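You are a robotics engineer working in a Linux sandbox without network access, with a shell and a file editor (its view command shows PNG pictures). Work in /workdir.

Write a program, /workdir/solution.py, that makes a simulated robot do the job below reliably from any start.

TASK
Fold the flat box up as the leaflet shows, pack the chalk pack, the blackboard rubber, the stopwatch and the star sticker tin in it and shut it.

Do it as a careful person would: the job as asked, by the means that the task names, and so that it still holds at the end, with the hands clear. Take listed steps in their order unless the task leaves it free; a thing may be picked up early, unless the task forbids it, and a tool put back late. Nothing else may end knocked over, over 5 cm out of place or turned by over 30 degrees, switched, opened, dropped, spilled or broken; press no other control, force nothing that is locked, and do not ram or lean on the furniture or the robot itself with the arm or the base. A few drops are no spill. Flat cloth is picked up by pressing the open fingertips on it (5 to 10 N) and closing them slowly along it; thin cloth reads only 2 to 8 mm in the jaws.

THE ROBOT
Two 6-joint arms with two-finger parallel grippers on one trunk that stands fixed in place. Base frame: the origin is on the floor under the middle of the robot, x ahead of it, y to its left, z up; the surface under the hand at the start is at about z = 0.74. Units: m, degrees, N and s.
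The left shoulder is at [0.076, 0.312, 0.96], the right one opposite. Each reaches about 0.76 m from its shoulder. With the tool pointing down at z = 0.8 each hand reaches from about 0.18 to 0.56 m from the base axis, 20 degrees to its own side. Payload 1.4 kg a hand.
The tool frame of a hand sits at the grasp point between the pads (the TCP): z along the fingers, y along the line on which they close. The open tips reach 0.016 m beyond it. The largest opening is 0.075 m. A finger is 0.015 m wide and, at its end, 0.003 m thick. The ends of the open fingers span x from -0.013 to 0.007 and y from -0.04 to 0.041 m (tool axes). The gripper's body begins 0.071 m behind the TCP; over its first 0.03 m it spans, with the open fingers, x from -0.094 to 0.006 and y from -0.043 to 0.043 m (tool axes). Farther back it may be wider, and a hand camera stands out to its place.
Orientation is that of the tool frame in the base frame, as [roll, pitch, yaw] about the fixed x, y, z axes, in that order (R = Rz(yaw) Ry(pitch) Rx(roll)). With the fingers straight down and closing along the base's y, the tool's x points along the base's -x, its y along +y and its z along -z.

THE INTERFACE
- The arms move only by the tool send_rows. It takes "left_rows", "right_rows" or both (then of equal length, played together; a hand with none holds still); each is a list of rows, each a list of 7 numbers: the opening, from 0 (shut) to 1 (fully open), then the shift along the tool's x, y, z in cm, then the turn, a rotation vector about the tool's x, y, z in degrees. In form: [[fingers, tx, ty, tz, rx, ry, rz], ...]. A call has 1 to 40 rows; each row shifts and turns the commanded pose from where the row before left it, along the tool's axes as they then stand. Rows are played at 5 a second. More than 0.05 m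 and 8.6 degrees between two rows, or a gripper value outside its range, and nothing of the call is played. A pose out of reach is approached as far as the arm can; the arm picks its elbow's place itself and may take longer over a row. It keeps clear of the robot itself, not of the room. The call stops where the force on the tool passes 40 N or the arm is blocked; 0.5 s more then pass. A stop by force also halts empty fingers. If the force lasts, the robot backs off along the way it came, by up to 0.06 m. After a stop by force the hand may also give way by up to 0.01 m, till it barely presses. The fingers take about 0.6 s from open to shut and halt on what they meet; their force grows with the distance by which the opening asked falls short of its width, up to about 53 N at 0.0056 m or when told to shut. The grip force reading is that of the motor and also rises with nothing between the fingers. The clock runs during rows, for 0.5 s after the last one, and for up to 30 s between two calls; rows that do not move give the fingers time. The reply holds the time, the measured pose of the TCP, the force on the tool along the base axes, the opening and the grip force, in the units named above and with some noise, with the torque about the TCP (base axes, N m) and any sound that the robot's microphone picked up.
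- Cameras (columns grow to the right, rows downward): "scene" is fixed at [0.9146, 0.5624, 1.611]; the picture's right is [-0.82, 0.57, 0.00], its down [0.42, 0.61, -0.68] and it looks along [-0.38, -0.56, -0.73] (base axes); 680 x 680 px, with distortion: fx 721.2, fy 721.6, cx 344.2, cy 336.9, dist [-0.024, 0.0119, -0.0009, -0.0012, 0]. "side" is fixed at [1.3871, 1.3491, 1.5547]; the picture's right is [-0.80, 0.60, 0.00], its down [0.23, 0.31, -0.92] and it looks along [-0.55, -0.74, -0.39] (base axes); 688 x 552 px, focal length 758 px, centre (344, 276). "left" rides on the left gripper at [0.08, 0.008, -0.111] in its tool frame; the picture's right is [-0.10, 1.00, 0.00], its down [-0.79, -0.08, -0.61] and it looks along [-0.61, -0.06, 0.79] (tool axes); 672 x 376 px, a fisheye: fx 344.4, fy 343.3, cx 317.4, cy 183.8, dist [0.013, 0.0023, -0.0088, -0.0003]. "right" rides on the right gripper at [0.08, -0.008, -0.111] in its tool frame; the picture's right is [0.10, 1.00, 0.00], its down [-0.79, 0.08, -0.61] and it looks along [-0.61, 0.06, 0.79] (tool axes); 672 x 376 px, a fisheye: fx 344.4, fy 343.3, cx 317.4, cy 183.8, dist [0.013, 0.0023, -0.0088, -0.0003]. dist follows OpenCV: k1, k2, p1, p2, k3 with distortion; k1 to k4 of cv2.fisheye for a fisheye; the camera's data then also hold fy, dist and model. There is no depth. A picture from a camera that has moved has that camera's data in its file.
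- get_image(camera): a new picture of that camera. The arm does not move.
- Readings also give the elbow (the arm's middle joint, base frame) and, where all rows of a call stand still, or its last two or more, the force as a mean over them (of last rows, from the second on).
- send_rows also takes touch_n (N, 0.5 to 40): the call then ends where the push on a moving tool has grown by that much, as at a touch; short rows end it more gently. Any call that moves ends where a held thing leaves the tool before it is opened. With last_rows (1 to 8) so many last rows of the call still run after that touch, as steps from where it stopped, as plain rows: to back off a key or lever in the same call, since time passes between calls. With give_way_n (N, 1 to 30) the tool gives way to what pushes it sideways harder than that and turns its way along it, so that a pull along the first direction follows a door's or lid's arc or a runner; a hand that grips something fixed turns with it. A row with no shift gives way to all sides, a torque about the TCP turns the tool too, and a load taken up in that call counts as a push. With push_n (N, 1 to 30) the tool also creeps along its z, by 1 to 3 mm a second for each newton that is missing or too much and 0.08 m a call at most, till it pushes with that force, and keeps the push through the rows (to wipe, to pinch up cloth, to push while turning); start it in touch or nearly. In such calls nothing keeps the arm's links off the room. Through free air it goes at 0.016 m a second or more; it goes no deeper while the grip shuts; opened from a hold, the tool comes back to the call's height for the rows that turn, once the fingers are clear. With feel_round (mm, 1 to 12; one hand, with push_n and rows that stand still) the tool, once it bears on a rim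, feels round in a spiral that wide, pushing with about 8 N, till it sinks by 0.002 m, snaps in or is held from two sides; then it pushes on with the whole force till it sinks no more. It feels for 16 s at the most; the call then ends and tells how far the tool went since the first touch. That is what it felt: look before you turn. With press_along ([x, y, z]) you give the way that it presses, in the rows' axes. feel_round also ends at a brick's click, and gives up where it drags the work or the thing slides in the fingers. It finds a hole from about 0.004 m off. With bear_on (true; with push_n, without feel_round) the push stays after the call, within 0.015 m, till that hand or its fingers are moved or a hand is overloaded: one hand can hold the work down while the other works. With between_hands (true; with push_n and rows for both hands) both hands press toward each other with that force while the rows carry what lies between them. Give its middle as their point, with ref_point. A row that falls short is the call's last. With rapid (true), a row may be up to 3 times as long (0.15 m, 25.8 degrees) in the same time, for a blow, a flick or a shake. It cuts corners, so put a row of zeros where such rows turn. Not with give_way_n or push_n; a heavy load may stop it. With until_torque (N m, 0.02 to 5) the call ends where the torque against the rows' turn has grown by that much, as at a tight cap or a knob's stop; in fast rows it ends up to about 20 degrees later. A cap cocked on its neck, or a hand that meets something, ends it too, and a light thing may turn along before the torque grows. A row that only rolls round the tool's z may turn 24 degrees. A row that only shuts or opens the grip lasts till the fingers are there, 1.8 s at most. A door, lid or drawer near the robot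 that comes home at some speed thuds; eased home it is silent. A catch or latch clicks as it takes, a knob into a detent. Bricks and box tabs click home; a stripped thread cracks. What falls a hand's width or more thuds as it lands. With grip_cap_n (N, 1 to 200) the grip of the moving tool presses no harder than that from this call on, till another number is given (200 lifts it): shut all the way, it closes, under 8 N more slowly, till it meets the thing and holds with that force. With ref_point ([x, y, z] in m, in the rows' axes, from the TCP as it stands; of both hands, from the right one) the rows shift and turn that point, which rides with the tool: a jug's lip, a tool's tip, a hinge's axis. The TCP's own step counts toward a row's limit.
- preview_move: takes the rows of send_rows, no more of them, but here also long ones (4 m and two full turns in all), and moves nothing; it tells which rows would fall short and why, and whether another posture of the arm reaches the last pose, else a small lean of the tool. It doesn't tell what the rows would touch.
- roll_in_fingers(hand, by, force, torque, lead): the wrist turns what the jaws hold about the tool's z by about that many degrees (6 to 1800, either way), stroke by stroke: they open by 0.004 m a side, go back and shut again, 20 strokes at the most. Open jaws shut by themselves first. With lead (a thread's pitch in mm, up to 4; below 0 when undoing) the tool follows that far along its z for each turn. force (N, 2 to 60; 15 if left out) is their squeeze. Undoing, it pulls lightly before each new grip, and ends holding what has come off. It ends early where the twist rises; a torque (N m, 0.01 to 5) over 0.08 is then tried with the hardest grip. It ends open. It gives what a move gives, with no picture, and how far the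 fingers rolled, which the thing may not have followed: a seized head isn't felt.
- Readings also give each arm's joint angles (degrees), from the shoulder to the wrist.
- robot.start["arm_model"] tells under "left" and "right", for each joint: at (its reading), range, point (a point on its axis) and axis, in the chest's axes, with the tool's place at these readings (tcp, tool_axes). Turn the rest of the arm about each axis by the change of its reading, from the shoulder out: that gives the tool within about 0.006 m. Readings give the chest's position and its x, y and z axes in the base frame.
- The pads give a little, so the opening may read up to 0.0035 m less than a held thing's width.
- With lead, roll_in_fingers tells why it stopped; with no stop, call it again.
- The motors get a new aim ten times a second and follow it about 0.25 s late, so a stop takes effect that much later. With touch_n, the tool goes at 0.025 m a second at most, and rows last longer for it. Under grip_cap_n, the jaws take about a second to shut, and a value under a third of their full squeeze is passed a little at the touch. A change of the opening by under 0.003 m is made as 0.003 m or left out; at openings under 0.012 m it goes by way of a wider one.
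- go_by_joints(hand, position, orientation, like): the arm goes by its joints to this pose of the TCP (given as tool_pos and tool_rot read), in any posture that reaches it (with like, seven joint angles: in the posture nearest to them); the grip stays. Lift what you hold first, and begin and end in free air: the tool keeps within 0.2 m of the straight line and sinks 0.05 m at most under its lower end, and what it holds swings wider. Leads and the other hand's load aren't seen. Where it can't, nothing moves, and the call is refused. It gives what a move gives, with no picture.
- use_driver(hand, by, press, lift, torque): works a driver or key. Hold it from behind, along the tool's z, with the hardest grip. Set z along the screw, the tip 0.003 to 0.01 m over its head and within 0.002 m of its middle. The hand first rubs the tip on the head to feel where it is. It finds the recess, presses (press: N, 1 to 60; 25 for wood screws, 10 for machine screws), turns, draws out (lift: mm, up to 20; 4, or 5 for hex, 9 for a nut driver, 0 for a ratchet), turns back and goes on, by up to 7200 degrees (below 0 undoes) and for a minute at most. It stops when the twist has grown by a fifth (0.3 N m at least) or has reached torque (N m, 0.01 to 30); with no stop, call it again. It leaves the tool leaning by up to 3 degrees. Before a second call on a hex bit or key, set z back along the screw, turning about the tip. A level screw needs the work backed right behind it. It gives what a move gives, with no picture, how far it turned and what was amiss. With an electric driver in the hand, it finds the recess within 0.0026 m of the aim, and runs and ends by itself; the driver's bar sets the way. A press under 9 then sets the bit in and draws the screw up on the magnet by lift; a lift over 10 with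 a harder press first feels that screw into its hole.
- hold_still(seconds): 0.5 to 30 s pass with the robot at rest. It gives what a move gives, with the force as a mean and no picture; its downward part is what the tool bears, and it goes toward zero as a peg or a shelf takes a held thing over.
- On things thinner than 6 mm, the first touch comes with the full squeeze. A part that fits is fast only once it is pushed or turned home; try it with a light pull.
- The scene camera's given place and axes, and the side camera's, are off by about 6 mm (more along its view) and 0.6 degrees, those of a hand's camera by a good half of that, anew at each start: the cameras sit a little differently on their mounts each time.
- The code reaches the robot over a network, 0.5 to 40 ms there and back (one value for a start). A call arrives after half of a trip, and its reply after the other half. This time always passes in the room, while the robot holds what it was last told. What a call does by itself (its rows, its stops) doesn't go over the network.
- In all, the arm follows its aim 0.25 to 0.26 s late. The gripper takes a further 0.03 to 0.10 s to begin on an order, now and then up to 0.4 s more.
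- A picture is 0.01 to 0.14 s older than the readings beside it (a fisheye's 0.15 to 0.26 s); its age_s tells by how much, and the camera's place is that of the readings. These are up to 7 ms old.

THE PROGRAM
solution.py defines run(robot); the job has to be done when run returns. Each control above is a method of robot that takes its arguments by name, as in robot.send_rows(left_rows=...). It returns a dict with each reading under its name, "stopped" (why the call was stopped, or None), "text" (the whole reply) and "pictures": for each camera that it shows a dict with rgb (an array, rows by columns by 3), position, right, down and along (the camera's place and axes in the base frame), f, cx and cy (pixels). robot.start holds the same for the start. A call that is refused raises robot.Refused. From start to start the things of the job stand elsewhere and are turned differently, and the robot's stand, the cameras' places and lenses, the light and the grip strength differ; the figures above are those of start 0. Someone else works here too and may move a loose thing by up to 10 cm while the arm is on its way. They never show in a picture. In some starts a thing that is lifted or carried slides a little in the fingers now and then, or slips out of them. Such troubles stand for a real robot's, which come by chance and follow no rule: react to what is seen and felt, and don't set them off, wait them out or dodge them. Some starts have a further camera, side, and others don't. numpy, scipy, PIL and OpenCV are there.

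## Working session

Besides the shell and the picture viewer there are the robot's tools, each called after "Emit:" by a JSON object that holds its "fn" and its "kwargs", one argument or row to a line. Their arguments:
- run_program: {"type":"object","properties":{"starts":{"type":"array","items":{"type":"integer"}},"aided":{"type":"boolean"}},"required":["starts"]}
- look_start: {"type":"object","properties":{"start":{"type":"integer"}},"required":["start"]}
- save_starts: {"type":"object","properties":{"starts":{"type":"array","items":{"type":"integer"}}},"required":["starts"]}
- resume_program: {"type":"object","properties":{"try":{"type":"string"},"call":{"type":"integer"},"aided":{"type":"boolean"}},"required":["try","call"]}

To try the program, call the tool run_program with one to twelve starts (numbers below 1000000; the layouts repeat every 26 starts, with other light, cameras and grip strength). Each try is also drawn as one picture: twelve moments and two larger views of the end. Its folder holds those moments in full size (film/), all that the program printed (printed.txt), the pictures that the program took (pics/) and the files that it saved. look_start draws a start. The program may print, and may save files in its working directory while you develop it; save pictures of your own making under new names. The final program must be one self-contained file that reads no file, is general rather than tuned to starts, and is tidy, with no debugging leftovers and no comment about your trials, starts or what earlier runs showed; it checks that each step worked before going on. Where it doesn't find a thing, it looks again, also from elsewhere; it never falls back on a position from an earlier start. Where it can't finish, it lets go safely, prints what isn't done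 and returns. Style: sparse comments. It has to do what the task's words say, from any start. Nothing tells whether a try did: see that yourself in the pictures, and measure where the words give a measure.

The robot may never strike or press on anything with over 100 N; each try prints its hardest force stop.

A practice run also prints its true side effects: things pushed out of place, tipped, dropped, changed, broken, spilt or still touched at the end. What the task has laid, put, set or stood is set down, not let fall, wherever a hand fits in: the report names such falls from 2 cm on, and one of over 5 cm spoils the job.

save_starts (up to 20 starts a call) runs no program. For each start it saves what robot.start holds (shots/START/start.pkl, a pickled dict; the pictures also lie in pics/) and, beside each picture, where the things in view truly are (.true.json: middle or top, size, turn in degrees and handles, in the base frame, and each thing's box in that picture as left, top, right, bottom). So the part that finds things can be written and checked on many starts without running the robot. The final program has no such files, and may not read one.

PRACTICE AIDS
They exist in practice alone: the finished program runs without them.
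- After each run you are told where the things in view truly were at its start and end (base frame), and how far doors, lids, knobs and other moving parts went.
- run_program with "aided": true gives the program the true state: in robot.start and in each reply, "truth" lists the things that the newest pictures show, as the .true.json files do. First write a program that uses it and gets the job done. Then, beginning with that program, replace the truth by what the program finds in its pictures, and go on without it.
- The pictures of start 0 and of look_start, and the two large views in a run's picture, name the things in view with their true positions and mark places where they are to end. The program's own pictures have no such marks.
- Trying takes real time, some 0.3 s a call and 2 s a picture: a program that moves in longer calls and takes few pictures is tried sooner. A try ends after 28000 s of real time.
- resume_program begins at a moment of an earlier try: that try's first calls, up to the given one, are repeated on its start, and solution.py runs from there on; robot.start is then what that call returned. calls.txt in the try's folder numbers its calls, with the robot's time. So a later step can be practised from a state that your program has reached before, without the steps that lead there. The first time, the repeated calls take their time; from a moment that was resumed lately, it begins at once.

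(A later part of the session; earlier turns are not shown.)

```bash
cd /workdir && cat fold.py
```

```text
# ---------------------------------------------------------------- handling the box

FRONT = ('front', 'top', 'inner', 'left front ear', 'right front ear')
SIDES_PLACE, EARS_PLACE, FRONT_PLACE = (0.39, -0.15, -129), (0.385, -0.12, -151), (0.39, -0.135, -143)
LOCKED = dict.fromkeys(FRONT + ('left side', 'right side'), (90, 0))
SPRUNG = {**LOCKED, 'front': (60, 15), 'inner': (40, 15), 'left front ear': (83, 8), 'right front ear': (83, 8)}
UNLOCKED = {**SPRUNG, 'front': (30, 15), 'inner': (0, 0)}
SET = 0.59  # share of its sharpest fold that a crease keeps after half a minute


def hand_of(name):
    return -1 if 'left' in name else 1


def swing(box):
    return box.angles['back'] + box.angles['lid']


def rising(degrees, out=X):
    """The way along a flap that has risen so far, and the normal of its inner face."""
    c, s = heading(degrees)[:2]
    return out * c + Z * s, Z * c - out * s


def tray_gap(tray, points):
    """How far the points keep from the tray and from what may stand on it."""
    return tray.distance(points).min(-1) - 0.02 * (tray.distance(points * [1, 1, 0] + TABLE * Z).min(-1) == 0)


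def bear(arm, spot):
    """Touch lightly first, so that the force acts from where the fingertip really is."""
    light = slack(spot).but(force=-5 * Z)
    arm.move(slack(spot).but(0.012 * Z), slack(spot), light, step=0.012, persist=1)
    here = arm.tip(spot.at)
    if np.linalg.norm(here - spot.p) > 0.025:
        raise Again('the fingertip has met something else')
    arm.move(light.but(p=here), spot.but(p=here))
    arm.busy = True


def lift_off(arm, height=0.07):
    aim, arm.busy = slack(arm.aim), False
    return [aim, aim.but(0.012 * Z), aim.but(height * Z)]


def take(arm, grip, press=0):
    arm.move(grip, step=0.012, grip_cap_n=200)
    arm.settle(0.007)
    arm.move(*widths(grip, *np.linspace(0.7 * grip.width / MM, 0, 4), 0), grip.but(width=0, force=-press * Z))
    arm.busy = True
    if arm.width < 0.0012:
        raise Again('the fingers are empty')


def let_go(arm, width=30, distance=0.055):
    aim, arm.busy = slack(arm.aim), False
    arm.move(aim, *widths(aim, 0.4 * width, 0.8 * width, width, width), backed(aim, distance, width=width * MM))


class Handler(Station):
    def whims(self, count):
        """Some noise for a choice, so that a step that has failed is tried in another way."""
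        return self.chance.normal(0, 0.002 * min(self.goes['setback'], 3), count)

    def holder(self, arm, worker, spots, boxes, force):
        """The best way for a shut hand to press one of the spots while the other arm is at work, and its room."""
        leans = [(0, 0), *product((15, 30, 42), range(0, 360, 45))]
        turns = np.array([attitude(camera, *lean) for camera in range(0, 360, 30) for lean in leans])
        aims = [Aim(p, R, 0, -force * Z) for p in self.box.point([(*spot, 3) for spot in spots])
                for R in turns[inverse(arm.side, p - turns @ TIP, turns)[1] > 0] if self.table.support(p) > 0.008]
        if not aims:
            return None, -1
        room = margins(arm, [[aim] for aim in aims], self.around, worker)
        order = np.argsort([0.0003 * lean_of(aim) for aim in aims] - np.minimum(room, 0.025))[:400]
        aims = [aims[i] for i in order]
        room = margins(arm, [[aim, slack(aim).but(HOVER)] for aim in aims], boxes + self.around, worker)
        best = np.argmax(np.minimum(room, 0.025) - [0.0003 * lean_of(aim) for aim in aims])
        return aims[best], room[best]

    def teamwork(self, options, find_holder, most=3):
        """From options (arm, path, cost, details), the one that leaves most room with a holding hand beside it."""
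        room = np.zeros(len(options))
        for arm in self.arms:
            own = [i for i, option in enumerate(options) if option[0] is arm]
            if own:
                room[own] = np.minimum(margins(arm, [options[i][1] for i in own], self.around), 0.02)
        best, costs = (-np.inf, None), [option[2] for option in options] + self.whims(len(options))
        for i in np.argsort(costs - room)[:most]:
            (arm, path, _, details), cost = options[i], costs[i]
            if room[i] - cost > best[0]:
                hold, hold_room = find_holder(self.other(arm), Sweep(arm, path), path[-1].p)
                self.note(arm.name, room[i], hold_room, cost)
                best = max(best, (min(room[i], hold_room) - cost, (min(room[i], hold_room), arm, details, hold)), key=lambda b: b[0])
        return best[1]

    def front_grips(self):
        return [self.box.aim((x, -83, 24), attitude(camera, lean, 0), 36)
                for x, camera, lean in product(range(-75, 76, 25), (0, 180), (-45, -35, -20, 0, 20, 35, 45))]

    def front_holder(self, arm, worker, boxes=()):
        grips = self.front_grips()
        room = margins(arm, [[grip, backed(grip, 0.05)] for grip in grips], self.around, worker)
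        sweep = Sweep(arm, grips)
        own = np.min([sweep.gap_from(self.box, PALM)] + [sweep.gap_from(box, skip=FRONT) for box in [self.box, *boxes]], 0)
        room = np.minimum(room, np.where(own < 0.006, own - 0.02, own + 0.01))
        best = np.argmax(np.minimum(room, 0.025) - [1e-4 * lean_of(grip) for grip in grips])
        return grips[best], room[best]

    def clearance(self, box, origins):
        """Room for the box at each origin: off the tray and the leaflet, clear of the robot, and on the table."""
        moves = origins[:, None] - box.origin
        rim = edge_points(box)[::2] + moves
        spots = product((-75, 75), (-55, 55)) if box.angles['inner'] > 80 else product((-90, 110), (-95, 80))
        room = [tray_gap(self.tray, rim) - 0.012, self.table.distance(rim).min(1) - 0.015, rim[..., 0].min(1) - 0.165,
                self.table.support(box.point([(*spot, 0) for spot in spots]) + moves).min(1)]
        if self.kept_free:
            room.append(self.kept_free.distance(edge_points(box, ['base']) + moves).min(1))
        return np.min(room, 0)

    def drawback(self, box, origins, place):
        """What speaks against the box at each origin, reckoned like a lack of room."""
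        lack = np.maximum(0.008 - self.clearance(box, origins), 0)
        astray = np.linalg.norm(origins[:, :2] - place[:2], axis=1)
        return 0.002 * ((astray / 0.03) ** 2 + (wrap(box.yaw - place[2]) / 9) ** 2 + (lack / 0.003) ** 2)

    def room_at(self, box, step):
        here, self.box = self.box, box
        room = next(step())
        self.box = here
        return min(room, 0.01) + 2 * min(room, 0)

    def better_place(self, step, place, snags):
        """Where, near the place that suits the step, the box should go first, if anywhere."""
        origins = table_grid(np.array(place[:2]) - [0.1, 0.16], (21, 27), 0.01).reshape(-1, 3)
        boxes = [self.box.at(origins[0], place[2] + change) for change in range(-30, 31, 3)]
        costs = np.array([self.drawback(box, origins, place) for box in boxes]) + 0.004
        luck = np.argsort(costs.ravel() - 0.005 * self.chance.gumbel(size=costs.size))
        best = self.room_at(self.box, step) - self.drawback(self.box, self.box.origin[None], place)[0] - 0.003 * snags, None
        for k, i in zip(*np.unravel_index([costs.argmin(), *luck[:30]], costs.shape)):
            box = self.box.at(origins[i], boxes[k].yaw)
            step_size = np.hypot(np.linalg.norm(box.origin - self.box.origin) / 0.014, wrap(box.yaw - self.box.yaw) / 5)
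            if 0.01 - costs[k, i] > best[0] + 0.002 and step_size > 1:
                best = max(best, (self.room_at(box, step) - costs[k, i], box), key=lambda b: b[0])
        return best[1]

    def drag(self, goal):
        """Slide the flat blank a stretch toward the goal under both hands' fingertips."""
        box = self.box
        share = min(1, 0.1 / np.linalg.norm(goal.origin - box.origin), 15 / max(abs(wrap(goal.yaw - box.yaw)), 1))
        stages = [between(box, goal, share * t / 0.8) for t in np.linspace(0, 1, 9)]
        options = {arm: [] for arm in self.arms}
        spots = [*product((-70, 0, 70), (-160, -110, -50, 10, 60, 110, 170, 230)), *product((-125, 125), (-110, 0, 110, 230))]
        for arm, spot in product(self.arms, spots):
            points = np.array([stage.point((*spot, 3)) for stage in stages])
            if self.table.support(points).min() > 0.015:
                pull = 3.5 * unit(points[-1] - points[0]) - 10 * Z
                turns = [natural(arm, points[4], lean, twist) for lean, twist in product((0, 15, 30, 42), (-70, 0, 70))]
                paths = [[Aim(p, R, 0, pull) for p in points] for R in turns]
                room = margins(arm, [path[::4] + [slack(path[0]).but(HOVER)] for path in paths], self.around)
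                score = np.minimum(room, 0.02) - [0.0003 * lean_of(path[0]) for path in paths] + self.whims(len(paths))
                options[arm] += [(score[i], paths[i], Sweep(arm, paths[i][::8])) for i in np.argsort(-score)[:2] if room[i] > 0]

        def merit(pair):
            (ours, left, sweep), (theirs, right, other) = pair
            middle = (left[0].p + right[0].p) / 2 - box.point((0, 70, 0))
            spread = min(np.linalg.norm(left[0].p - right[0].p), 0.35) - np.linalg.norm(middle)
            return min(ours, theirs, sweep.gap_to(other).min() - 0.01) + 0.04 * spread

        pair = max(product(*options.values()), key=merit, default=None)
        if not pair:
            raise Again('no room for the arms')
        paths = {arm: path for arm, (_, path, _) in zip(self.arms, pair)}
        self.approach({arm: slack(path[0]).but(HOVER) for arm, path in paths.items()})
        for arm, path in paths.items():
            bear(arm, path[0].but(force=-10 * Z))
        self.box = between(box, goal, share)
        self.bot.move({arm: [aim.but(arm.aim.p - path[0].p) for aim in path] for arm, path in paths.items()}, step=0.008)
        self.bot.move({arm: lift_off(arm) for arm in self.arms})

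    def wall_grips(self):
        if self.box.angles['inner'] > 80:
            return self.front_grips()
        grips = []
        for name in ('left side', 'right side'):
            s = hand_of(name)
            for y, flip, lean in product((-25, 0, 25), (-1, 1), (-30, -15, 0, 15, 30)):
                R = turn(Z, lean) @ np.column_stack([s * flip * Y, -flip * Z, -s * X])
                if self.box.angles[name] > 25:
                    grips.append(self.box.aim((s * 128, y, MID), R, 40, name=name))
        return grips

    def haul(self, arm, goal):
        """Take the box, held by a wall, as far toward the goal as the arm has room."""
        grip = slack(arm.aim)
        stages = [between(self.box, goal, t) for t in np.linspace(0, 1, 9)]
        path = [carried(grip, self.box, stage).but(0.004 * Z) for stage in stages]
        room = margins(arm, [[aim] for aim in path], self.around, Sweep(self.other(arm), [self.other(arm).aim]))
        end = max(np.cumprod(room > min(room[0], 0.003) - 0.003).sum() - 1, 0)
        self.box = stages[end]
        arm.move(*path[:end + 1], path[end].but(-0.004 * Z), path[end].but(-0.004 * Z, force=-6 * Z))

    def carry(self, goal):
        stages = [between(self.box, goal, t) for t in np.linspace(0, 1, 5)]
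        grips, best = self.wall_grips(), (-np.inf, None, None)
        skip = FRONT if self.box.angles['inner'] > 80 else family('left side') + family('right side')
        for arm in self.arms:
            room = margins(arm, [[aim] for grip in grips for aim in [backed(grip, 0.05)] + [carried(grip, self.box, stage) for stage in stages]],
                           self.around).reshape(len(grips), -1)
            sweep = Sweep(arm, grips)
            room[:, 0] = np.min([room[:, 0], sweep.gap_from(self.box, skip=skip) - 0.004, sweep.gap_from(self.box, PALM) - 0.004], 0)
            score = np.clip(np.minimum.accumulate(room, 1), -0.005, 0.012).sum(1) - [2e-4 * lean_of(grip) for grip in grips]
            best = max(best, (score.max(), arm, grips[score.argmax()]), key=lambda b: b[0])
        _, arm, grip = best
        self.approach({arm: backed(grip, 0.05), self.other(arm): parking(self.other(arm))[0]})
        take(arm, grip)
        self.haul(arm, goal)
        let_go(arm)

    def free_hands(self):
        """Let go of whatever the hands hold or press, and draw them back."""
        for arm in self.arms:
            arm.relax()
            if arm.aim.p[2] < 0.9 or arm.busy:
                arm.aim = arm.aim.but(p=arm.tip(arm.aim.at))
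                with suppress(Again):
                    let_go(arm, max(arm.width / MM + 12, arm.aim.width / MM), 0.045)
                    arm.move(arm.aim.but(Z * np.clip(0.86 - arm.aim.p[2], 0.02, 0.07)))

    def achieve(self, what, step, done, place, tries=4):
        """Repeat a step till the pictures show it done. A step first yields the room that its plan leaves, then acts."""
        moves = snags = self.goes['setback'] = 0
        while not done(self.box.angles):
            if tries == 0:
                raise GiveUp(what)
            try:
                goal = moves < 7 and swing(self.box) < 120 and self.better_place(step, place, snags)
                if goal:
                    moves, snags = moves + 1, 0
                    (self.carry if self.wall_grips() else self.drag)(goal)
                else:
                    tries -= 1
                    for room in step():
                        if room < -0.008:
                            raise Again('no room for the arms')
                    self.goes['setback'] += 1
            except Again as reason:
                self.note(reason)
                self.goes['setback'] += 1
                snags += 1
                self.free_hands()
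            self.look()


# ---------------------------------------------------------------- sides, ears and front wall


class Folder(Handler):
    def lift_blank(self):
        """Pin the left side, get the blank up by its right edge, and so start both side creases."""
        box, push = self.box, 11 + 2 * (self.goes['lift'] % 3)

        def plan(camera, y):
            def outer(p, lean, force=(0, 0, 0), width=75):
                R = turn(Y, lean) @ attitude(camera)
                return box.aim(p, R, width, force, at=TIP + np.sign(R[0, 1]) * Y * width / 2 * MM)

            def rim(angle, radius=252.3, over=0):
                return np.array([-101.5, y, MID]) + np.array([radius, over]) @ rising(angle)

            def hooked(angle, width=75):
                lean, depth = np.interp(angle, [6, 58], [25, 32]), np.interp(angle, [6, 58], [24, 32])
                return outer(rim(angle, over=-1.5) - depth * rising(90 - lean)[0], lean, width=width)

            butt = [outer((159, y, z), 3.5) for z in (60, 12, 4, 0)]
            butt += [outer((x, y, 0), 3.5, (-push * share, 0, -4)) for x, share in ((158, 0), (156, 0.2), (154, 0.4), (152, 0.7), (151, 1))]
            flick = [outer(rim(a, over=-1.5), 3.5 - min(0.7 * a, 23), np.array([-push, 1.5]) @ rising(a))
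                     for a in (2, 6, 12, 19, 26, 33, 38)]
            flick += [outer(rim(38, 268), -17), outer(rim(27, 274), 0)]
            hook = [outer(p, 25) for p in ((175, y, 50), (170, y, 7), (140, y, 5))] + [hooked(a) for a in range(6, 59, 4)]
            hook += [hooked(58, width) for width in (65, 52, 39, 26, 13, 0, 0)]
            lower = []
            for tilt in np.linspace(58, 0, 13):
                flap = 58 + (58 - tilt) * 0.45
                p = rim(tilt, 203) + 17 * rising(flap)[0]
                lower.append(box.aim(p, turn(Y, 90 - flap) @ attitude(camera)))
            return butt, flick, hook, lower

        options = []
        for camera, y in product((90, -90), (-25, 0, 25, 50)):
            parts = plan(camera, y)
            path = [parts[0][0], parts[0][-1], parts[1][3], parts[1][6], *parts[2][1:16:4], parts[3][0], parts[3][-1]]
            options.append((self.right, path, 5e-5 * abs(y - 25), parts))
        tilted = [box.folded({'left side': a}).resting_on('left side') for a in (30, 60)]

        def in_line(arm, worker, push):
            return self.holder(arm, worker, [(-124, box.local(push)[1] + y) for y in (-10, 5)], tilted, 22)

        room, _, parts, pin = self.teamwork(options, in_line)
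        yield room
        butt, flick, hook, lower = parts
        started = box.angles['left side'] > 9
        self.approach({self.left: slack(pin).but(HOVER), self.right: hook[0] if started else butt[0]})
        bear(self.left, pin)
        self.expect({'left side': (27, 16), 'right side': (42, 22)})
        self.goes['lift'] += 1
        if not started:
            self.right.move(*butt, step=0.012)
            self.right.move(*flick, step=0.045, degrees=8)
        self.right.move(*hook)
        self.right.busy = True
        off = lift_off(self.left)
        self.left.move(*off[:2], off[1].but(box.R @ [-0.025, -0.04, 0.07]))
        self.right.move(*lower, lower[-1].but(force=-8 * Z))
        self.bot.wait(3)
        let_go(self.right, 36)

    def fold_side(self, name):
        """Push a side over almost flat and hold it there, so that it springs back to upright."""
        box, s, start = self.box, hand_of(name), self.box.angles[name]
        low, press = max(start - 22, 15), 19 + 2 * self.goes[name]

        def plan(camera, y, tilt):
            def at(angle, force=0):
                lean = np.interp(angle, [30, 75, 110], [35, 10, 0])
                along, inward = rising(angle, s * X)
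                finger = rising(max(angle, 90 - lean), s * X)
                depth, off = np.interp(angle, [90, 130], [13, 9]), np.interp(angle, [90, 120, 150], [5, 3.5, 2.5])
                p = np.array([s * 101.5, y, MID]) + 49.3 * along - np.array([depth, off]) @ finger
                return box.aim(p, turn(Y, s * lean) @ attitude(camera, tilt, -90), 0, force * inward)
            return at

        options = []
        for arm, camera, y, tilt in product(self.arms, (90, -90), (-45, 0, 45), (0, 12, 24)):
            at = plan(camera, y, tilt)
            path = [at(low).but(box.R @ X * s * 0.015 + 0.05 * Z), at(low), at(75, 3), at(110, 6), at(150, press)]
            options.append((arm, path, 1e-4 * abs(y) + 4e-4 * tilt, at))
        boxes = [box.folded({name: a}) for a in (start, 80, 120, 150)]

        def in_line(arm, worker, push):
            spots = [(-s * x, box.local(push)[1] + y) for x, y in product((25, 50, 75), (-25, 0, 25))]
            return self.holder(arm, worker, spots, boxes, 22)

        room, arm, at, hold = self.teamwork(options, in_line, 5)
        yield room
        beside = at(low).but(box.R @ X * s * 0.015)
        self.approach({arm: beside.but(0.06 * Z), self.other(arm): slack(hold).but(HOVER)})
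        bear(self.other(arm), hold)
        self.expect({name: (start, 35)})
        arm.move(beside)
        arm.settle()
        arm.move(*[at(a, np.interp(a, [start, 135], [0, 7])) for a in np.linspace(low, 135, 14)])
        self.goes[name] += 1
        ears = family(name)[1:]
        self.expect({name: (90, 20), **dict.fromkeys(ears, (-30, 20))}, {name: (35, 15), **dict.fromkeys(ears, (0, 0))})
        for force in np.linspace(10, press, 4):
            arm.move(at(150, force))
            self.bot.wait(1)
        self.bot.wait(30)
        beside = at(90).but(box.R @ X * s * 0.012)
        arm.move(*[at(a) for a in np.linspace(150, 90, 7)], beside, beside.but(0.05 * Z))
        self.other(arm).move(*lift_off(self.other(arm)))

    def fold_ear(self, name, top):
        """Take an ear by its faces from above and roll the wrist."""
        s, way, now = hand_of(name), 1 if 'back' in name else -1, self.box.angles[name]
        box = self.box.folded({PANELS[name][0]: 92})

        def plan(flip, slant):
            R = turn(Z, s * way * slant) @ np.column_stack([flip * way * Y, np.cross(-s * X, flip * way * Y), -s * X])
            p = (s * 133, way * (126 if flip > 0 else 113 - 0.4 * min(slant, 0)), MID)
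            return lambda angle, width=0: box.folded({name: angle}).aim(p, R, width, name=name)

        options = []
        grips = [(1, 0), (1, 14), (1, 24), (-1, 0), (-1, 14), (-1, -14)]
        for arm, (flip, slant), ahead, end in product(self.arms, grips, (0, 15, 30), (top, 110)):
            at, start = plan(flip, slant), now + ahead
            if start < end - 30 and (end == top or now < 45):
                path = [at(start, 68).but(0.04 * Z), at(start, 68)] + [at(a) for a in np.linspace(start, end, 5)]
                options.append((arm, path, 2e-4 * (ahead + abs(slant)) + 4e-4 * (top - end), (at, start, end)))
        spots = list(product((-65, 0, 65), (-165, -115, -45, 45, 112, 170, 240)))
        boxes = [box.folded({name: a}) for a in (0, 45, 90, 135)]
        room, arm, (at, start, end), hold = self.teamwork(options, lambda arm, worker, _: self.holder(arm, worker, spots, boxes, 11))
        yield room
        self.approach({arm: at(start, 68).but(0.04 * Z), self.other(arm): slack(hold).but(HOVER)})
        bear(self.other(arm), hold)
        self.expect({name: (now, 30)})
        take(arm, at(start, 68))
        self.expect({name: (SET * end, 60)})
        arm.move(*[at(a) for a in np.linspace(start, end, 15)])
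        self.bot.wait(25 * (end == top))
        arm.move(*[at(a) for a in np.linspace(end, SET * end, 9)])
        let_go(arm)
        self.other(arm).move(*lift_off(self.other(arm)))

    def start_front(self, tilt=52):
        """Pin the front wall and tip the box toward it by its right side, so that a finger gets under the wall later."""
        box, options = self.box, []
        for camera, lean, y in product((-90, 90), (0, 15, 25), (0, 20)):
            grip = box.aim((101.5, y, 26), attitude(camera, lean, 90), 40)
            path = [about(grip.but(width=0), box.point((0, -86.5, MID)), box.R @ X, a) for a in np.linspace(0, tilt, 11)]
            options.append((self.right, [grip.but(HOVER)] + path[::2], 2e-4 * (25 - lean), (grip, path)))
        spots = [(x, -116) for x in (-50, -20, 10)]
        boxes = [box.folded({'front': a}).resting_on('front') for a in (0, tilt)]
        room, _, (grip, path), pin = self.teamwork(options, lambda arm, worker, _: self.holder(arm, worker, spots, boxes, 20))
        yield room
        self.approach({self.right: grip.but(HOVER), self.left: slack(pin).but(HOVER)})
        bear(self.left, pin)
        take(self.right, grip)
        self.expect({'front': (22, 12)})
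        self.right.move(*path)
        self.bot.wait(3)
        self.right.move(*path[:3:-1])
        off = lift_off(self.left, 0.02)
        self.left.move(*off, off[-1].but(box.R @ [0, -0.04, 0.05]))
        self.right.move(*path[3::-1])
        let_go(self.right)

    def fold_front(self):
        """Raise the front wall, roll it over the ears between the open fingers, and pinch its tabs into their slots."""
        box, start = self.box, self.box.angles['front']

        def plan(camera, first_x, first_tilt):
            def finger(which, y, z, lean, width, force=(0, 0), x=-40, tilt=0):
                R = turn(X, lean) @ attitude(camera, tilt, 180)
                return box.aim((x, y, z), R, width, (0, *force), at=TIP + which * np.sign(R[1, 1]) * Y * width / 2 * MM)

            def raising(angle):
                lean = np.interp(angle, [50, 90], [28, 20])
                along, inward = rising(angle, -Y)
                p = [0, -86.5, MID] + 104 * along - np.array([16, 4]) @ rising(max(angle, 90 - lean), -Y)
                x, tilt = np.interp(angle, [45, 90], [first_x, -40]), np.interp(angle, [45, 90], [first_tilt, 0])
                return finger(1, *p[1:], lean, np.interp(angle, [30, 70], [0, 62]), 3 * inward[1:], x, tilt)

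            def rolling(angle):
                (c, s), (half_c, half_s) = heading(angle)[:2], heading(angle / 2)[:2]
                y, z = -86.5 + 6.8 * half_s + 36 * s - 4 * c, 50.6 + 6.8 * half_c + 36 * c + 2 * s
                lean, force = np.interp(angle, [90, 140, 180], [20, 6, 0]), np.interp(angle, [0, 30, 100, 180], [4, 7, 7, 0])
                width = (y + 89) / heading(lean)[0] + np.interp(angle, [60, 100], [25, 0]) if angle > 60 else 62
                return finger(1, y, z, lean, min(width, 62), (force * max(c, 0), -force * s))

            up = [raising(a) for a in range(15, 91, 5) if a > start - 25]
            down = [slack(up[0]).but(box.R @ [0, -0.025, z]) for z in (0.05, 0)]
            low = [finger(1, -62, 20, 0, 30)] + [finger(1, -60, z, 0, 32) for z in (12, 6)]
            return down, up, [rolling(a) for a in range(10, 151, 10)], low, lambda width, push=3: finger(-1, max(-88.5, -83.5 - width / 2), 6, 0, width, (0, -push))

        options = []
        for camera in (0, 180):
            top_room = self.wall_top(plan(camera, 0, 0)[-1](0))[1] + 0.004
            for x, tilt in product((-40, -60), (0, 15)):
                down, up, over, low, pinch = parts = plan(camera, x, tilt)
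                path = down + [up[0], up[len(up) // 2], up[-1]] + over[::4] + low[-1:]
                options.append((self.left, path, 3e-4 * tilt - 2 * min(top_room, 0.01), (parts, top_room)))
        spots = list(product((-30, 0, 30, 65), (0, 25, 50)))
        room, arm, (parts, top_room), hold = self.teamwork(options, lambda arm, worker, _: self.holder(arm, worker, spots, [box], 20))
        yield min(room, top_room)
        down, up, over, low, pinch = parts
        self.approach({arm: down[0], self.right: slack(hold).but(HOVER)})
        bear(self.right, hold)
        arm.move(*down)
        self.goes['front'] += 1
        self.expect(SPRUNG, UNLOCKED)
        arm.follow(*up, stride=3, degrees=8, persist=2)
        arm.follow(*over, degrees=8, persist=2)
        arm.relax()
        arm.move(*low, step=0.005, persist=2)
        for width in (21, 18, 18, 18):
            if box.local(arm.tip())[2] > 9:
                arm.move(*[pinch(width)] * 3, *[pinch(width + 11, 7)] * 4, persist=3)
        arm.move(*[pinch(width) for width in (21, 21, 16, 16, 12, 12)], persist=3)
        self.seat_tabs(pinch)
        arm.aim = Aim(arm.tip(), arm.aim.R)
        let_go(arm, 30, 0.08)
        self.right.move(*lift_off(self.right, 0.04 if self.right.aim.p[2] > TABLE + 0.03 else 0.08))

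    def seat_tabs(self, pinch):
        """Pinch the double wall flat; if its tabs don't click in, press on its top and loosen the pinch."""
        left, right, clicks = self.left, self.right, self.bot.clicks
        left.busy = True
        self.expect(LOCKED, SPRUNG, UNLOCKED)
        for force in (0, 18, 24, 29, 33):
            for _ in range(4):
                left.move(*[pinch(0)] * 5, persist=3)
                if left.width < 0.0105:
                    break
                left.move(*[pinch(left.width / MM + 5, 6)] * 3, persist=3)
            if left.width < 0.005:
                raise Again('the front wall is not between the fingers')
            if force == 18:
                right.move(*lift_off(right, 0.085))
                self.box = self.box.at(self.box.point((0, self.box.local(left.tip())[1] + 84.5, 0)), self.box.yaw)
                (beside, above, top), _ = self.wall_top(left.aim)
                self.go({right: beside})
                right.move(above)
                bear(right, top.but(force=-8 * Z))
            if force:
                with suppress(Short):
                    right.move(right.aim.but(force=-force * Z), persist=2)
            if self.bot.clicks < clicks + 2:
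                left.move(*[pinch(12.5)] * 5, persist=3)
            if self.bot.clicks >= clicks + 2:
                break

    def wall_top(self, pinch):
        """The right hand's best way to the top of the front wall that the left hand pinches, and its room."""
        choices = list(product((50, 65, 82), (90, 270), (0, 15, -15, 30, -30, 45, -45), (0, 12, 24)))
        tops = [self.box.aim((x, -83, 53), attitude(camera + skew, lean, 0), 0, -28 * Z) for x, camera, skew, lean in choices]
        ways = [[slack(top).but(self.box.R @ [0.025, 0, 0.04]), slack(top).but(0.02 * Z), top] for top in tops]
        room = margins(self.right, ways, [], Sweep(self.left, [pinch]))
        best = np.argmax(np.minimum(room, 0.01) - [1e-4 * abs(skew) + 2e-4 * lean for _, _, skew, lean in choices])
        return ways[best], room[best]

    def walls(self):
        self.achieve('lifting the blank', self.lift_blank, lambda now: now['left side'] > 18 and now['right side'] > 25,
                     SIDES_PLACE, 6)
        for name in ('right side', 'left side'):
            self.achieve(f'folding up the {name}', lambda: self.fold_side(name), lambda now: now[name] > 86.5, SIDES_PLACE)
        for end, top, enough in (('front', 140, 74), ('back', 153, 85)):
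            for name in (f'right {end} ear', f'left {end} ear'):
                self.achieve(f'folding in the {name}', lambda: self.fold_ear(name, top), lambda now: now[name] > enough,
                             EARS_PLACE, 6)
        self.achieve('starting the front wall', self.start_front, lambda now: now['front'] > 15, FRONT_PLACE)
        self.achieve('locking the front wall', self.fold_front,
                     lambda now: now['inner'] > 62 and self.bot.clicks > 1 or now['inner'] > 86 and self.goes['front'] > 2, FRONT_PLACE)
        self.box = self.box.folded(dict.fromkeys(LOCKED, 90))
```

```bash
cd /workdir && cat job.py lid.py
```

```text
# ---------------------------------------------------------------- choosing moves

HOVER = 0.06 * Z


def natural(arm, p, lean=0, twist=0):
    """The camera and the lean toward the arm's own base."""
    inward = np.degrees(np.arctan2(0.3 * arm.side - p[1], 0.06 - p[0]))
    return attitude(inward + twist, lean, inward)


def lean_of(aim):
    return np.degrees(np.arccos(np.clip(-aim.R[2, 2], -1, 1)))


def margins(arm, paths, obstacles=(), other=None):
    """The least room along each of some equally long paths."""
    sweep = Sweep(arm, [aim for path in paths for aim in path])
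    room = np.min([sweep.room] + [sweep.gap_from(thing) for thing in obstacles], 0)
    if other:
        room = np.minimum(room, sweep.gap_to(other))
    return room.reshape(len(paths), -1).min(1)


def about(aim, p, axis, degrees):
    Q = turn(axis, degrees)
    return aim.but(p=p + Q @ (aim.p - p), R=Q @ aim.R)


def carried(aim, old, new):
    Q = turn(Z, new.yaw - old.yaw)
    return aim.but(p=new.origin + Q @ (aim.p - old.origin), R=Q @ aim.R)


def between(old, new, share):
    return old.at(old.origin + (new.origin - old.origin) * share, old.yaw + wrap(new.yaw - old.yaw) * share)


def slack(aim):
    return aim.but(force=np.zeros(3))


def backed(aim, distance, **changes):
    return slack(aim).but(-distance * aim.R[:, 2], **changes)


def widths(aim, *mm):
    return [aim.but(width=w * MM) for w in mm]


# ---------------------------------------------------------------- looking


class Station:
    """The robot with what it knows of the box, the table and the tray."""

    def __init__(self, robot):
        self.bot = Bot(robot)
        self.arms = self.left, self.right = self.bot.left, self.bot.right
        self.box = Box([0.4, -0.1, TABLE], -120)
        self.scene = View(robot.start['pictures']['scene'])
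        self.lenses = {arm: View(robot.start['pictures'][arm.name]) for arm in self.arms}
        self.table = self.tray = self.kept_free = None
        self.outcomes, self.goes = [{}], Counter()
        self.chance = np.random.default_rng(0)

    def other(self, arm):
        return self.right if arm is self.left else self.left

    @property
    def around(self):
        return [thing for thing in (self.table, self.tray and Grown(self.tray, 0.012)) if thing]

    def go(self, goals, *more):
        berth = 0
        for chance in (None, self.chance, self.chance, self.chance):
            try:
                if travel(self.bot, goals, [self.box, *self.around, *more], berth, chance):
                    return
            except Short as reason:
                self.note(reason)
                berth = 0.03
        raise Again('no free way for the arms')

    def note(self, *what):
        pass

    def scene_view(self):
        view = View(self.bot.call('get_image', camera='scene')['pictures']['scene'])
        view.pose = self.scene.pose
        return view

    def hand_view(self, arm):
        self.bot.wait(0.5)
        view = View(self.bot.call('get_image', camera=arm.name)['pictures'][arm.name])
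        view.joints = arm.joints_of(view.pose)
        view.pose = arm.camera(view.joints, arm.errors)
        return view

    def in_sight(self, arm, aims, points):
        """How many of the points the hand's camera has in its picture, clear of the fingers, at each aim."""
        lens, counts = self.lenses[arm], []
        for aim in aims:
            pose = aim.tcp + aim.R @ arm.mount[0], aim.R @ arm.mount[1]
            u, v = (lens.project(points, pose) / lens.rgb.shape[1::-1]).T
            near = np.linalg.norm(points - pose[0], axis=1) < 0.45
            counts.append((near & (np.abs(u - 0.5) < 0.47) & (v > 0.03) & (v < 0.7)).sum())
        return np.array(counts)

    def viewpoints(self, arm, points):
        """Poses from which the hand's camera shows a good part of the points, the best first."""
        aims = []
        for _ in range(700):
            p = np.r_[points.mean(0)[:2] + self.chance.uniform(-0.22, 0.22, 2), TABLE + self.chance.uniform(0.08, 0.19)]
            aims.append(Aim(p, attitude(*self.chance.uniform(0, [360, 35, 360])), 0 if len(arm.load) else SPAN))
        free = margins(arm, [[aim] for aim in aims], [Grown(thing, 0.015) for thing in [self.box, *self.around]]) > 0.022
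        aims = [aim for aim, ok in zip(aims, free) if ok and aim.p[0] > 0.2]
        counts = self.in_sight(arm, aims, points)
        return [aims[i] for i in np.argsort(-counts) if counts[i] > 0.45 * counts.max()]

    def stand_aside(self, points, arms=None):
        """Park the arms where they hide least of the points from the scene camera."""
        eye, goals = self.scene.pose[0], {}
        for arm in arms or self.arms:
            places = parking(arm)[:3]
            balls = Sweep(arm, places).balls
            shadows = eye + (balls - eye) * ((eye[2] - TABLE) / (eye[2] - balls[..., 2:]))
            hidden = (np.linalg.norm(shadows[:, :, None] - points, axis=-1).min(1) < 0.07).mean(1)
            there = np.array([np.linalg.norm(place.p - arm.aim.p) < 0.01 for place in places])
            goals[arm] = places[np.argmin(hidden + [0.04, 0, 0.06] - 0.07 * there)]
        self.go(goals)

    def chart(self, views):
        self.table = Table(views, self.box, self.tray)
        self.right.wall = min(self.right.wall, self.table.right_end - 0.035)

    def find_blank(self):
        """Look for the flat blank with the scene camera, and with the hands' if that fails."""
        views = [self.scene]
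        for attempt in range(5):
            if attempt:
                arm = self.arms[attempt % 2]
                self.go({arm: parking(arm)[1 + attempt // 2].but(R=natural(arm, parking(arm)[1 + attempt // 2].p))})
                views.append(self.hand_view(arm))
            else:
                self.stand_aside(edge_points(self.box))
                views.append(self.scene_view())
            box = search(views[-1], Box([0.4, 0, TABLE], 0), 0.36, range(0, 360, 2))[1]
            pose = views[-1].pose
            good, views[-1].pose = Fix(views[-1], box).good, pose
            if good:
                self.box, self.tray = box, TRAY.at((0.5, 0.1, TABLE), 0).found(views, 0.55)[0]
                self.chart(views)
                return views
        raise GiveUp('the flat box is nowhere to be seen')

    def tour(self, arm, count=9):
        """Picture the flat blank from postures that differ as much as they can."""
        aims = self.viewpoints(arm, edge_points(self.box))
        joints = np.array([inverse(arm.side, aim.tcp, aim.R)[0] for aim in aims]) * [2, 1.5, 1.5, 1, 1.3, 0.6]
        chosen = [0] if aims else []
        while len(chosen) < min(count, len(aims)):
            chosen.append(np.linalg.norm(joints[:, None] - joints[chosen], axis=-1).min(1).argmax())
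        fixes = []
        while chosen:
            nearest = min(chosen, key=lambda i: np.abs(inverse(arm.side, aims[i].tcp, aims[i].R)[0] - arm.q).max())
            chosen.remove(nearest)
            with suppress(Again):
                self.go({arm: aims[nearest]})
                view = self.hand_view(arm)
                fixes.append((view.joints, Fix(view, self.box)))
        self.stand_aside(edge_points(self.box), [arm])
        return fixes

    def survey(self):
        """Find the blank, and use it to learn where the hands and the cameras really are."""
        given = self.scene.pose
        for _ in range(3):
            self.scene.pose = given
            views = self.find_blank()
            fixes = {arm: self.tour(arm) for arm in self.arms}
            scene = self.scene_view()
            now = search(scene, self.box, 0.12, range(-20, 21, 2))[1]
            before = search(views[1], self.box, 0.04, range(-4, 5, 2))[1]
            if np.linalg.norm(now.origin - before.origin) > 0.007 or min(sum(f.good for _, f in own) for own in fixes.values()) < 5:
                continue
            self.box = calibrate(self.box, Fix(scene, now), fixes)
            for arm, own in fixes.items():
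                arm.aim = Aim(arm.tip(), arm.pose()[1], SPAN)
                for q, fix in own:
                    fix.view.pose = arm.camera(q, arm.errors)
                    views.append(fix.view)
            Q = turn(Z, self.box.yaw - now.yaw)
            scene.pose = self.box.origin + Q @ (given[0] - now.origin), Q @ given[1]
            resect(scene, self.box, SCENE_DOUBT, (8, 5, 3, 3))
            views[0].pose = views[1].pose = scene.pose
            self.scene, self.tray = scene, self.tray.found(views + [scene], 0.15)[0]
            self.chart(views + [scene])
            return
        raise GiveUp('the cameras could not be squared with the flat box')

    def box_view(self, arm=None):
        view = self.hand_view(arm) if arm else self.scene_view()
        balls = np.concatenate([arm_balls(own.side, own.joints(), np.array(own.width)) for own in self.arms])
        return view.hidden_by(balls, np.tile(RADII, 2) + 0.025)

    def glance(self):
        return [self.box_view()] + [self.box_view(arm) for arm in self.arms
                                    if self.in_sight(arm, [arm.aim], edge_points(self.box))[0] > 20]

    def expect(self, *outcomes):
        """In each outcome, the likeliest first, folds come to some angle give or take some degrees; its first fold matters most."""
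        self.outcomes = outcomes
        self.box = self.box.folded({name: angle for name, (angle, _) in outcomes[0].items()})

    def fit(self, views, place):
        """The outcome that fits best: the share of its edges that were found, the box, and what is still vague."""
        fits = []
        for rank, folds in enumerate(self.outcomes):
            doubts = {name: doubt for name, (_, doubt) in folds.items() if doubt}
            box, score, share, spread = track(views, place.folded({name: angle for name, (angle, _) in folds.items()}), doubts)
            vague = [name for name in list(doubts)[:1] if spread[name] > max(3, doubts[name] / 8)]
            fits.append((score - 2 * rank, share * (spread['place'] < 2), box, vague))
        best, share, box, vague = max(fits, key=lambda fit: fit[0])
        rivals = [rival for score, _, rival, _ in fits if score > best - 6]
        return share, box, vague + [name for name in NAMES if any(abs(rival.angles[name] - box.angles[name]) > 20 for rival in rivals)]

    def look(self):
        """Find the box and its doubtful folds anew, from elsewhere if need be."""
        views = self.glance()
        for attempt in range(6):
            share, box, vague = fit = self.fit(views, self.box)
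            if share < 0.6 and attempt:
                moved = search(views[0], self.box, 0.14 * attempt, range(-30 * attempt, 30 * attempt + 1, 2))[1]
                share, box, vague = max(fit, self.fit(views, moved), key=lambda fit: fit[0])
            if share > 0.6 and (not vague or attempt > 2):
                self.box, self.outcomes = box, [{}]
                return
            if share > 0.6:
                self.box = self.box.at(box.origin, box.yaw)
            with suppress(Again):
                if attempt == 0:
                    self.stand_aside(edge_points(self.box))
                    views[0] = self.box_view()
                else:
                    arm = self.arms[attempt % 2]
                    for aim in self.viewpoints(arm, edge_points(self.box, vague or NAMES))[:1]:
                        self.go({arm: aim})
                        views.append(self.box_view(arm))
        raise GiveUp('the box is out of sight')

    def approach(self, goals, *more):
        """Go to where a step begins, and make sure that the box has stayed where it was."""
        self.go(goals, *more)
        self.confirm(goals, *more)

    def confirm(self, goals, *more):
        arm = max(goals, key=lambda arm: self.in_sight(arm, [arm.aim], edge_points(self.box))[0])
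        edges = Edges(self.box_view(arm), self.box).match(4)
        if edges.found.sum() < 0.55 * edges.seen.sum() + 4:
            before = self.box
            self.look()
            if np.abs(before.local(self.box.point((0, 100, 0))) - [0, 100, 0]).max() > 3 or abs(before.yaw - self.box.yaw) > 1.5:
                raise Again('the box has moved')
            self.go(goals, *more)


# ---------------------------------------------------------------- back wall and lid

BACK_PLACE = (0.388, -0.12, -124)
FLAP_PLACES = {'right wing': (0.37, -0.115, -128), 'tuck': (0.365, -0.1, -154), 'left wing': (0.362, -0.088, -82)}
LAST_PLACE = (0.355, -0.095, -113)
POISED, BENT, NEARLY_SHUT = 116, 130, 157  # angles of the lid from the table
WINGS_IN = {'back': (91, 0), 'left wing': (88, 0), 'right wing': (88, 0)}
SHUT = {**WINGS_IN, 'lid': (91, 0), 'tuck': (100, 0)}
AJAR = {**WINGS_IN, 'lid': (72, 8), 'tuck': (100, 0)}
OPEN = {'back': (52, 15), 'lid': (32, 15), 'tuck': (100, 10), 'left wing': (72, 8), 'right wing': (72, 8)}


def swung(box, angle, share=0.77):
    """The box with its lid at this angle from the table; the back wall takes a share of the change till it is upright."""
    back = min(90, box.angles['back'] + (angle - swing(box)) * share)
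    return box.folded({'back': back, 'lid': angle - back})


def clear(arm, paths, stages, skip=()):
    """How far each path keeps the hand, its pads apart, from the box as it stands at each of its aims."""
    balls = Sweep(arm, [aim for path in paths for aim in path]).balls[:, ABOVE_PADS].reshape(len(paths), len(stages), -1, 3)
    return np.min([(stage.distance(balls[:, i], skip) - RADII[ABOVE_PADS]).min(1) for i, stage in enumerate(stages)], 0)


def astride(box, first_lean, last_lean):
    """The right hand astride the lid's edge: one fingertip behind the lid, the other so far out and ahead of it."""
    def at(angle, out=52, ahead=30, force=(0, 0, 0)):
        lean, width = np.interp(angle, [60, 115], [first_lean, last_lean]), np.hypot(out, ahead) * MM
        R = box.R @ turn(Y, 12) @ turn(X, lean) @ attitude(180 + np.degrees(np.arctan2(out, ahead)))
        down = -box.R @ rising(max(angle, 90 + lean), Y)[0] * 0.056
        return Aim(swung(box, angle).point((68, 298.5, 0), 'lid') + down, R, width, box.R @ force, TIP + (0.007, width / 2, 0))
    return at


def on_left_wing(box, flip, out, lean):
    """The left hand's shut fingertips on the outer face of the left wing."""
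    def at(angle, wing, force=0):
        z = box.R @ unit(np.r_[np.tan(np.radians([out, lean])), -1])
        x = unit(np.cross(box.R @ X, z)) * flip
        tip = swung(box, angle).folded({'left wing': wing}).point((-117, 250, -2.5), 'left wing')
        return Aim(tip, np.column_stack([x, np.cross(z, x), z]), 0, box.R @ X * force)
    return at


class Lidder(Folder):
    def with_front_held(self, options, stages):
        return self.teamwork(options, lambda arm, worker, _: self.front_holder(arm, worker, stages))

    def raise_back(self):
        """Lift the box by its front to get a finger under a wing, and fold up the back wall with the lid."""
        box = self.box
        ups = [box.folded({'back': min(a, 90), 'lid': max(a - 90, 0)}) for a in np.linspace(min(swing(box) + 23, 50), 115, 9)]
        downs = [box.folded({'back': back, 'lid': 13}) for back in (90, 70, 50, 37)]

        def plan(y, lean, trail):
            def at(stage, force=0):
                z = box.R @ attitude(0, lean, np.interp(swing(stage), [65, 115], [0, trail]))[:, 2]
                _, along, inward = stage.frame('lid')[0].T
                across = unit(np.cross(along, z))
                tip = stage.point((138, y, 0), 'lid') + 0.04 * (z - max(z @ inward, 0) * inward)
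                return Aim(tip, np.column_stack([np.cross(across, z), across, z]), SPAN, force * across, TIP - Y * SPAN / 2)

            up = [at(ups[0])] + [at(stage, 3) for stage in ups]
            down = [at(stage, force) for stage, force in zip(downs, (1.5, 1, 0, 0))]
            return up[0].but(box.R @ X * 0.042), up, down + [backed(down[-1], 0.07)]

        options = []
        for y, lean, trail in product((210, 240), (48, 42), (0, 15, 30)):
            beside, up, down = parts = plan(y, lean, trail)
            gap = clear(self.right, [up[1:]], ups, ['right wing'])[0]
            options.append((self.right, [beside, *up[1::2], down[-1]], max(-gap, 0) + 4e-4 * (48 - lean) + 1e-4 * trail, parts))
        room, arm, (beside, up, down), grip = self.with_front_held(options, [ups[-2]])
        yield room
        self.approach({self.left: backed(grip, 0.05), arm: beside.but(0.05 * Z)})
        take(self.left, grip)
        arm.move(beside)
        held = slack(self.left.aim)
        self.left.move(about(held, box.point((0, -86.5, 0)), box.R @ X, 8).but(0.03 * Z))
        arm.move(up[0])
        self.expect({'back': (40, 25), 'lid': (12, 10)})
        self.left.move(held, held.but(force=-12 * Z))
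        arm.move(*up)
        self.bot.wait(8)
        arm.move(*down)
        let_go(self.left)

    def fold_flap(self, name):
        """Take a wing or the tuck flap by its faces and bend it well over, swinging the lid where that makes room."""
        box, now, out = self.box, self.box.angles[name], PANELS[name][1]
        arm = self.left if 'left' in name else self.right
        if name == 'tuck':
            spots, along, slants, swings = [(-20, 318), (20, 318)], X, range(30, 106, 15), (-20, 0, 20)
        else:
            spots, along, slants, swings = [(117 * out[0], y) for y in (225, 250)], Y, (40, 55, 70, 90), (0, 20, 40)
        grips = []
        for spot, slant, flip in product(spots, slants, (1, -1)):
            z = -heading(slant)[:2] @ [along, out]
            grips.append(((*spot, MID), np.column_stack([np.cross(flip * Z, z), flip * Z, z])))
        options = []
        for top, change in product((136, 128, 119), swings):
            stages = [swung(box, swing(box) + change * t, 0.7).folded({name: now + (top - now) * t}) for t in np.linspace(0, 1, 6)]
            stages.append(box.folded({name: SET * top}))
            paths = [[stage.aim(*grip, name=name) for stage in stages] for grip in grips]
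            for grip, path, gap in zip(grips, paths, clear(arm, paths, stages, [name])):
                cost = 5e-5 * abs(change) + 4e-4 * (136 - top) + 2 * max(-0.001 - gap, 0)
                ends = [backed(path[i], 0.035, width=0.05) for i in (0, -1)]
                options.append((arm, path[::2] + path[5:6] + ends, cost, (grip, top, change)))
        room, _, (grip, top, change), hold = self.with_front_held(options, [swung(box, swing(box) + max(swings))])
        yield room

        def at(angle, share):
            return swung(box, swing(box) + change * share, 0.7).folded({name: angle}).aim(*grip, name=name)

        first = at(now, 0).but(width=0.05)
        self.approach({arm: backed(first, 0.035), self.other(arm): backed(hold, 0.05)})
        take(self.other(arm), hold, 6)
        self.expect({name: (now, 20), 'back': (box.angles['back'], 8), 'lid': (box.angles['lid'], 6)})
        take(arm, first)
        self.expect({name: (SET * top, 45), 'back': (box.angles['back'], 8), 'lid': (box.angles['lid'], 6)})
        arm.move(*[at(now + (top - now) * t, t) for t in np.linspace(0, 1, 16)])
        self.bot.wait(20)
        arm.move(*[at(top * (SET + (1 - SET) * t), t) for t in np.linspace(1, 0, 7)])
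        let_go(arm, 40, 0.035)
        let_go(self.other(arm))

    def crease_tuck(self):
        """Push the flap down between the open fingers and pinch it flat on the lid, so that it will pass the front wall."""
        box, start, now = self.box, swing(self.box), self.box.angles['tuck']

        def plan(camera, x, top, slant):
            R = box.R @ turn(X, top - 90) @ attitude(camera, slant, 180)

            def at(angle, tuck, radius, behind=25):
                stage = swung(box, angle)
                _, along, inward = stage.frame('lid')[0].T
                c, s = heading(tuck)[:2] * radius * MM
                width = s + behind * MM
                tip = stage.point((x, 300, MID), 'lid') + c * along + s * inward
                return Aim(tip, R, width, at=TIP + np.sign(inward @ R[:, 1]) * Y * width / 2)

            down = [backed(at(start, now, 25), 0.03), at(start, now, 25), at(start + 1, now + 14, 25),
                    at(top, max(now + 20, 108), 27), at(top, 128, 34, 12), at(top, 142, 41, 5), at(top, 158, 48, 4)]
            pinch = at(top, 180, 48, 0)
            away = [at(angle, 180, depth).but(width=0.07, at=TIP - np.sign(down[0].at[1]) * Y * 0.03)
                    for angle, depth in ((top - 8, 40), (start + 4, 20), (start + 4, -20))]
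            return down, pinch, away

        options = []
        for camera, x, top, slant in product((0, 180), (-40, 0, 40), (62, 70, 78), (-15, 0, 15, 30)):
            down, pinch, away = parts = plan(camera, x, top, slant)
            options.append((self.right, down[::2] + away, 5e-4 * (top - 62) + 1e-4 * abs(slant), parts))
        room, arm, (down, pinch, away), hold = self.with_front_held(options, [swung(box, 85)])
        yield room
        self.approach({arm: down[0], self.left: backed(hold, 0.05)})
        take(self.left, hold, 6)
        self.expect({'tuck': (100, 30), 'back': (41, 12), 'lid': (18, 12)})
        for aim in down[1:]:
            arm.move(aim, step=0.008)
        arm.move(*widths(pinch, 14, 7, 0, 0, 0), grip_cap_n=200)
        self.bot.wait(15)
        arm.move(*widths(pinch, 20, 40, 60), *away)
        let_go(self.left)

    def shut_lid(self):
        """Push the lid over with a fingertip while two others keep its wings in, and press it home."""
        box, left, right, start = self.box, self.left, self.right, swing(self.box)
        options = []
        for first_lean, last_lean in product((0, 12, 24), (0, 10)):
            push = astride(box, first_lean, last_lean)
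            late = [push(POISED, 29, 34), push(NEARLY_SHUT, 29, 40), push(182, 52, 0, -20 * Z)]
            early = [push(start - 6).but(HOVER), push(start - 6), push(90), push(BENT)]
            room = min(margins(right, [late], self.around)[0], 0.02)
            options.append((right, early, 1e-4 * (first_lean + 2 * last_lean) - room, (push, late, room)))
        if start > BENT:
            push, _, room = min(options, key=lambda option: option[2])[3]
            yield room
            self.approach({right: push(start - 10, 52, 0).but(0.03 * Z)})
            return self.press_home(push)
        held_room, _, (push, late, room), stop = self.teamwork(options, lambda arm, worker, _: self.backstop(arm, worker))
        wings = [on_left_wing(box, *choice) for choice in product((1, -1), (15, 25), (0, 15, 30))]
        paths = [[wing(POISED, 74).but(-0.035 * box.R @ X), wing(POISED, 92, 4), wing(NEARLY_SHUT, 92, 4)] for wing in wings]
        rooms = np.minimum(margins(left, paths, self.around, Sweep(right, late[:2])), 0.02)
        best = np.argmax(rooms - [1.5e-4 * lean_of(path[0]) for path in paths] + self.whims(len(paths)))
        yield min(held_room, room, rooms[best])
        self.approach({right: push(start - 6).but(HOVER), left: backed(stop, 0.04)})
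        self.bot.move({left: [stop], right: [push(start - 6)]})
        self.expect(OPEN)
        try:
            self.bend_lid(push, start)
            self.go({left: paths[best][0]})
            self.swing_over(push, wings[best])
        except Again:
            self.draw_back(push)
            raise
        self.press_home(push)

    def backstop(self, arm, worker):
        """Where shut fingertips before the front wall keep the box from sliding while the lid comes over, and their room."""
        stops = [self.box.aim((x, -95, 22), attitude(camera, lean, toward))
                 for x, camera, lean, toward in product((0, 30), range(0, 360, 30), (25, 35, 45), (-100, -125, -150))]
        room = margins(arm, [[stop, backed(stop, 0.04)] for stop in stops], self.around, worker)
        sweep = Sweep(arm, stops)
        room = np.min([room, sweep.gap_from(self.box, ABOVE_PADS) + 0.012]
                      + [sweep.gap_from(swung(self.box, a), skip=FRONT) - 0.004 for a in (110, 120, BENT)], 0)
        best = np.argmax(np.minimum(room, 0.02) - [1e-4 * lean_of(stop) for stop in stops])
        return stops[best], room[best]

    def lid_angle(self):
        """The lid's angle from the table, by the fingertip behind it."""
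        _, y, z = self.box.local(self.right.tip(self.right.aim.at))
        return np.degrees(np.arctan2(z - 50, y - 88))

    def bend_lid(self, push, start):
        """Crease the lid while the box can't slide, so that it takes little force from then on."""
        self.right.busy = True
        self.right.move(*[push(a, force=a / 45 * rising(a, Y)[1]) for a in np.linspace(start, BENT, 8)], step=0.015)
        self.bot.wait(8)
        self.right.move(push(POISED))
        self.box = swung(self.box, POISED)
        self.left.move(backed(self.left.aim, 0.04))

    def swing_over(self, push, wing):
        left, right, inward = self.left, self.right, -self.box.R @ X
        self.bot.move({right: [push(POISED, 40, 32)], left: [wing(POISED, 74)]})
        for a in range(POISED, 183, 7):
            ahead, force = np.interp(a, [POISED, NEARLY_SHUT], [32, 40]), 2 * rising(a, Y)[1] * (a > POISED) - 3.5 * X - Z
            self.bot.move({right: [push(a, 29, ahead, force)], left: [wing(min(a, self.lid_angle() + 7, NEARLY_SHUT), 95, 4.5)]}, persist=2)
            if self.lid_angle() > NEARLY_SHUT - 5:
                self.bot.move({right: [push(NEARLY_SHUT + 3, 40, 36, -3 * Z), push(NEARLY_SHUT + 5, 52, 0, -4 * Z)],
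                               left: [slack(left.aim).but(0.03 * inward), slack(left.aim).but(0.06 * inward + 0.02 * Z)]}, persist=2)
                return
        raise Again('the lid jams')

    def draw_back(self, push):
        """Let the lid swing open against the fingertip."""
        self.left.move(slack(self.left.aim).but(self.box.R @ [-0.025, -0.01, 0.01]), persist=1)
        self.right.move(*[push(a) for a in np.linspace(min(self.lid_angle(), NEARLY_SHUT), 45, 8)], push(45).but(HOVER), persist=1)
        self.right.busy = False
        self.expect(OPEN)

    def press_home(self, push):
        self.expect(SHUT, AJAR, OPEN)
        for a, weight in ((166, 5), (171, 8), (176, 12), (182, 20)):
            self.right.move(push(a, 52, 0, -weight * Z), step=0.004, persist=1)
        self.bot.wait(15)
        self.right.move(*lift_off(self.right))

    def lid_flaps(self):
        self.achieve('folding up the back wall', self.raise_back, lambda now: now['back'] + now['lid'] > 42, BACK_PLACE)
        for name, place in FLAP_PLACES.items():
            self.achieve(f'folding in the {name}', lambda: self.fold_flap(name), lambda now: now[name] > 63, place)
            if name == 'tuck':
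                self.achieve('creasing the tuck', self.crease_tuck, lambda now: now['tuck'] > 97, place)

    def close(self):
        self.achieve('shutting the lid', self.shut_lid, lambda now: now['back'] + now['lid'] > 176.5, LAST_PLACE, 5)
```

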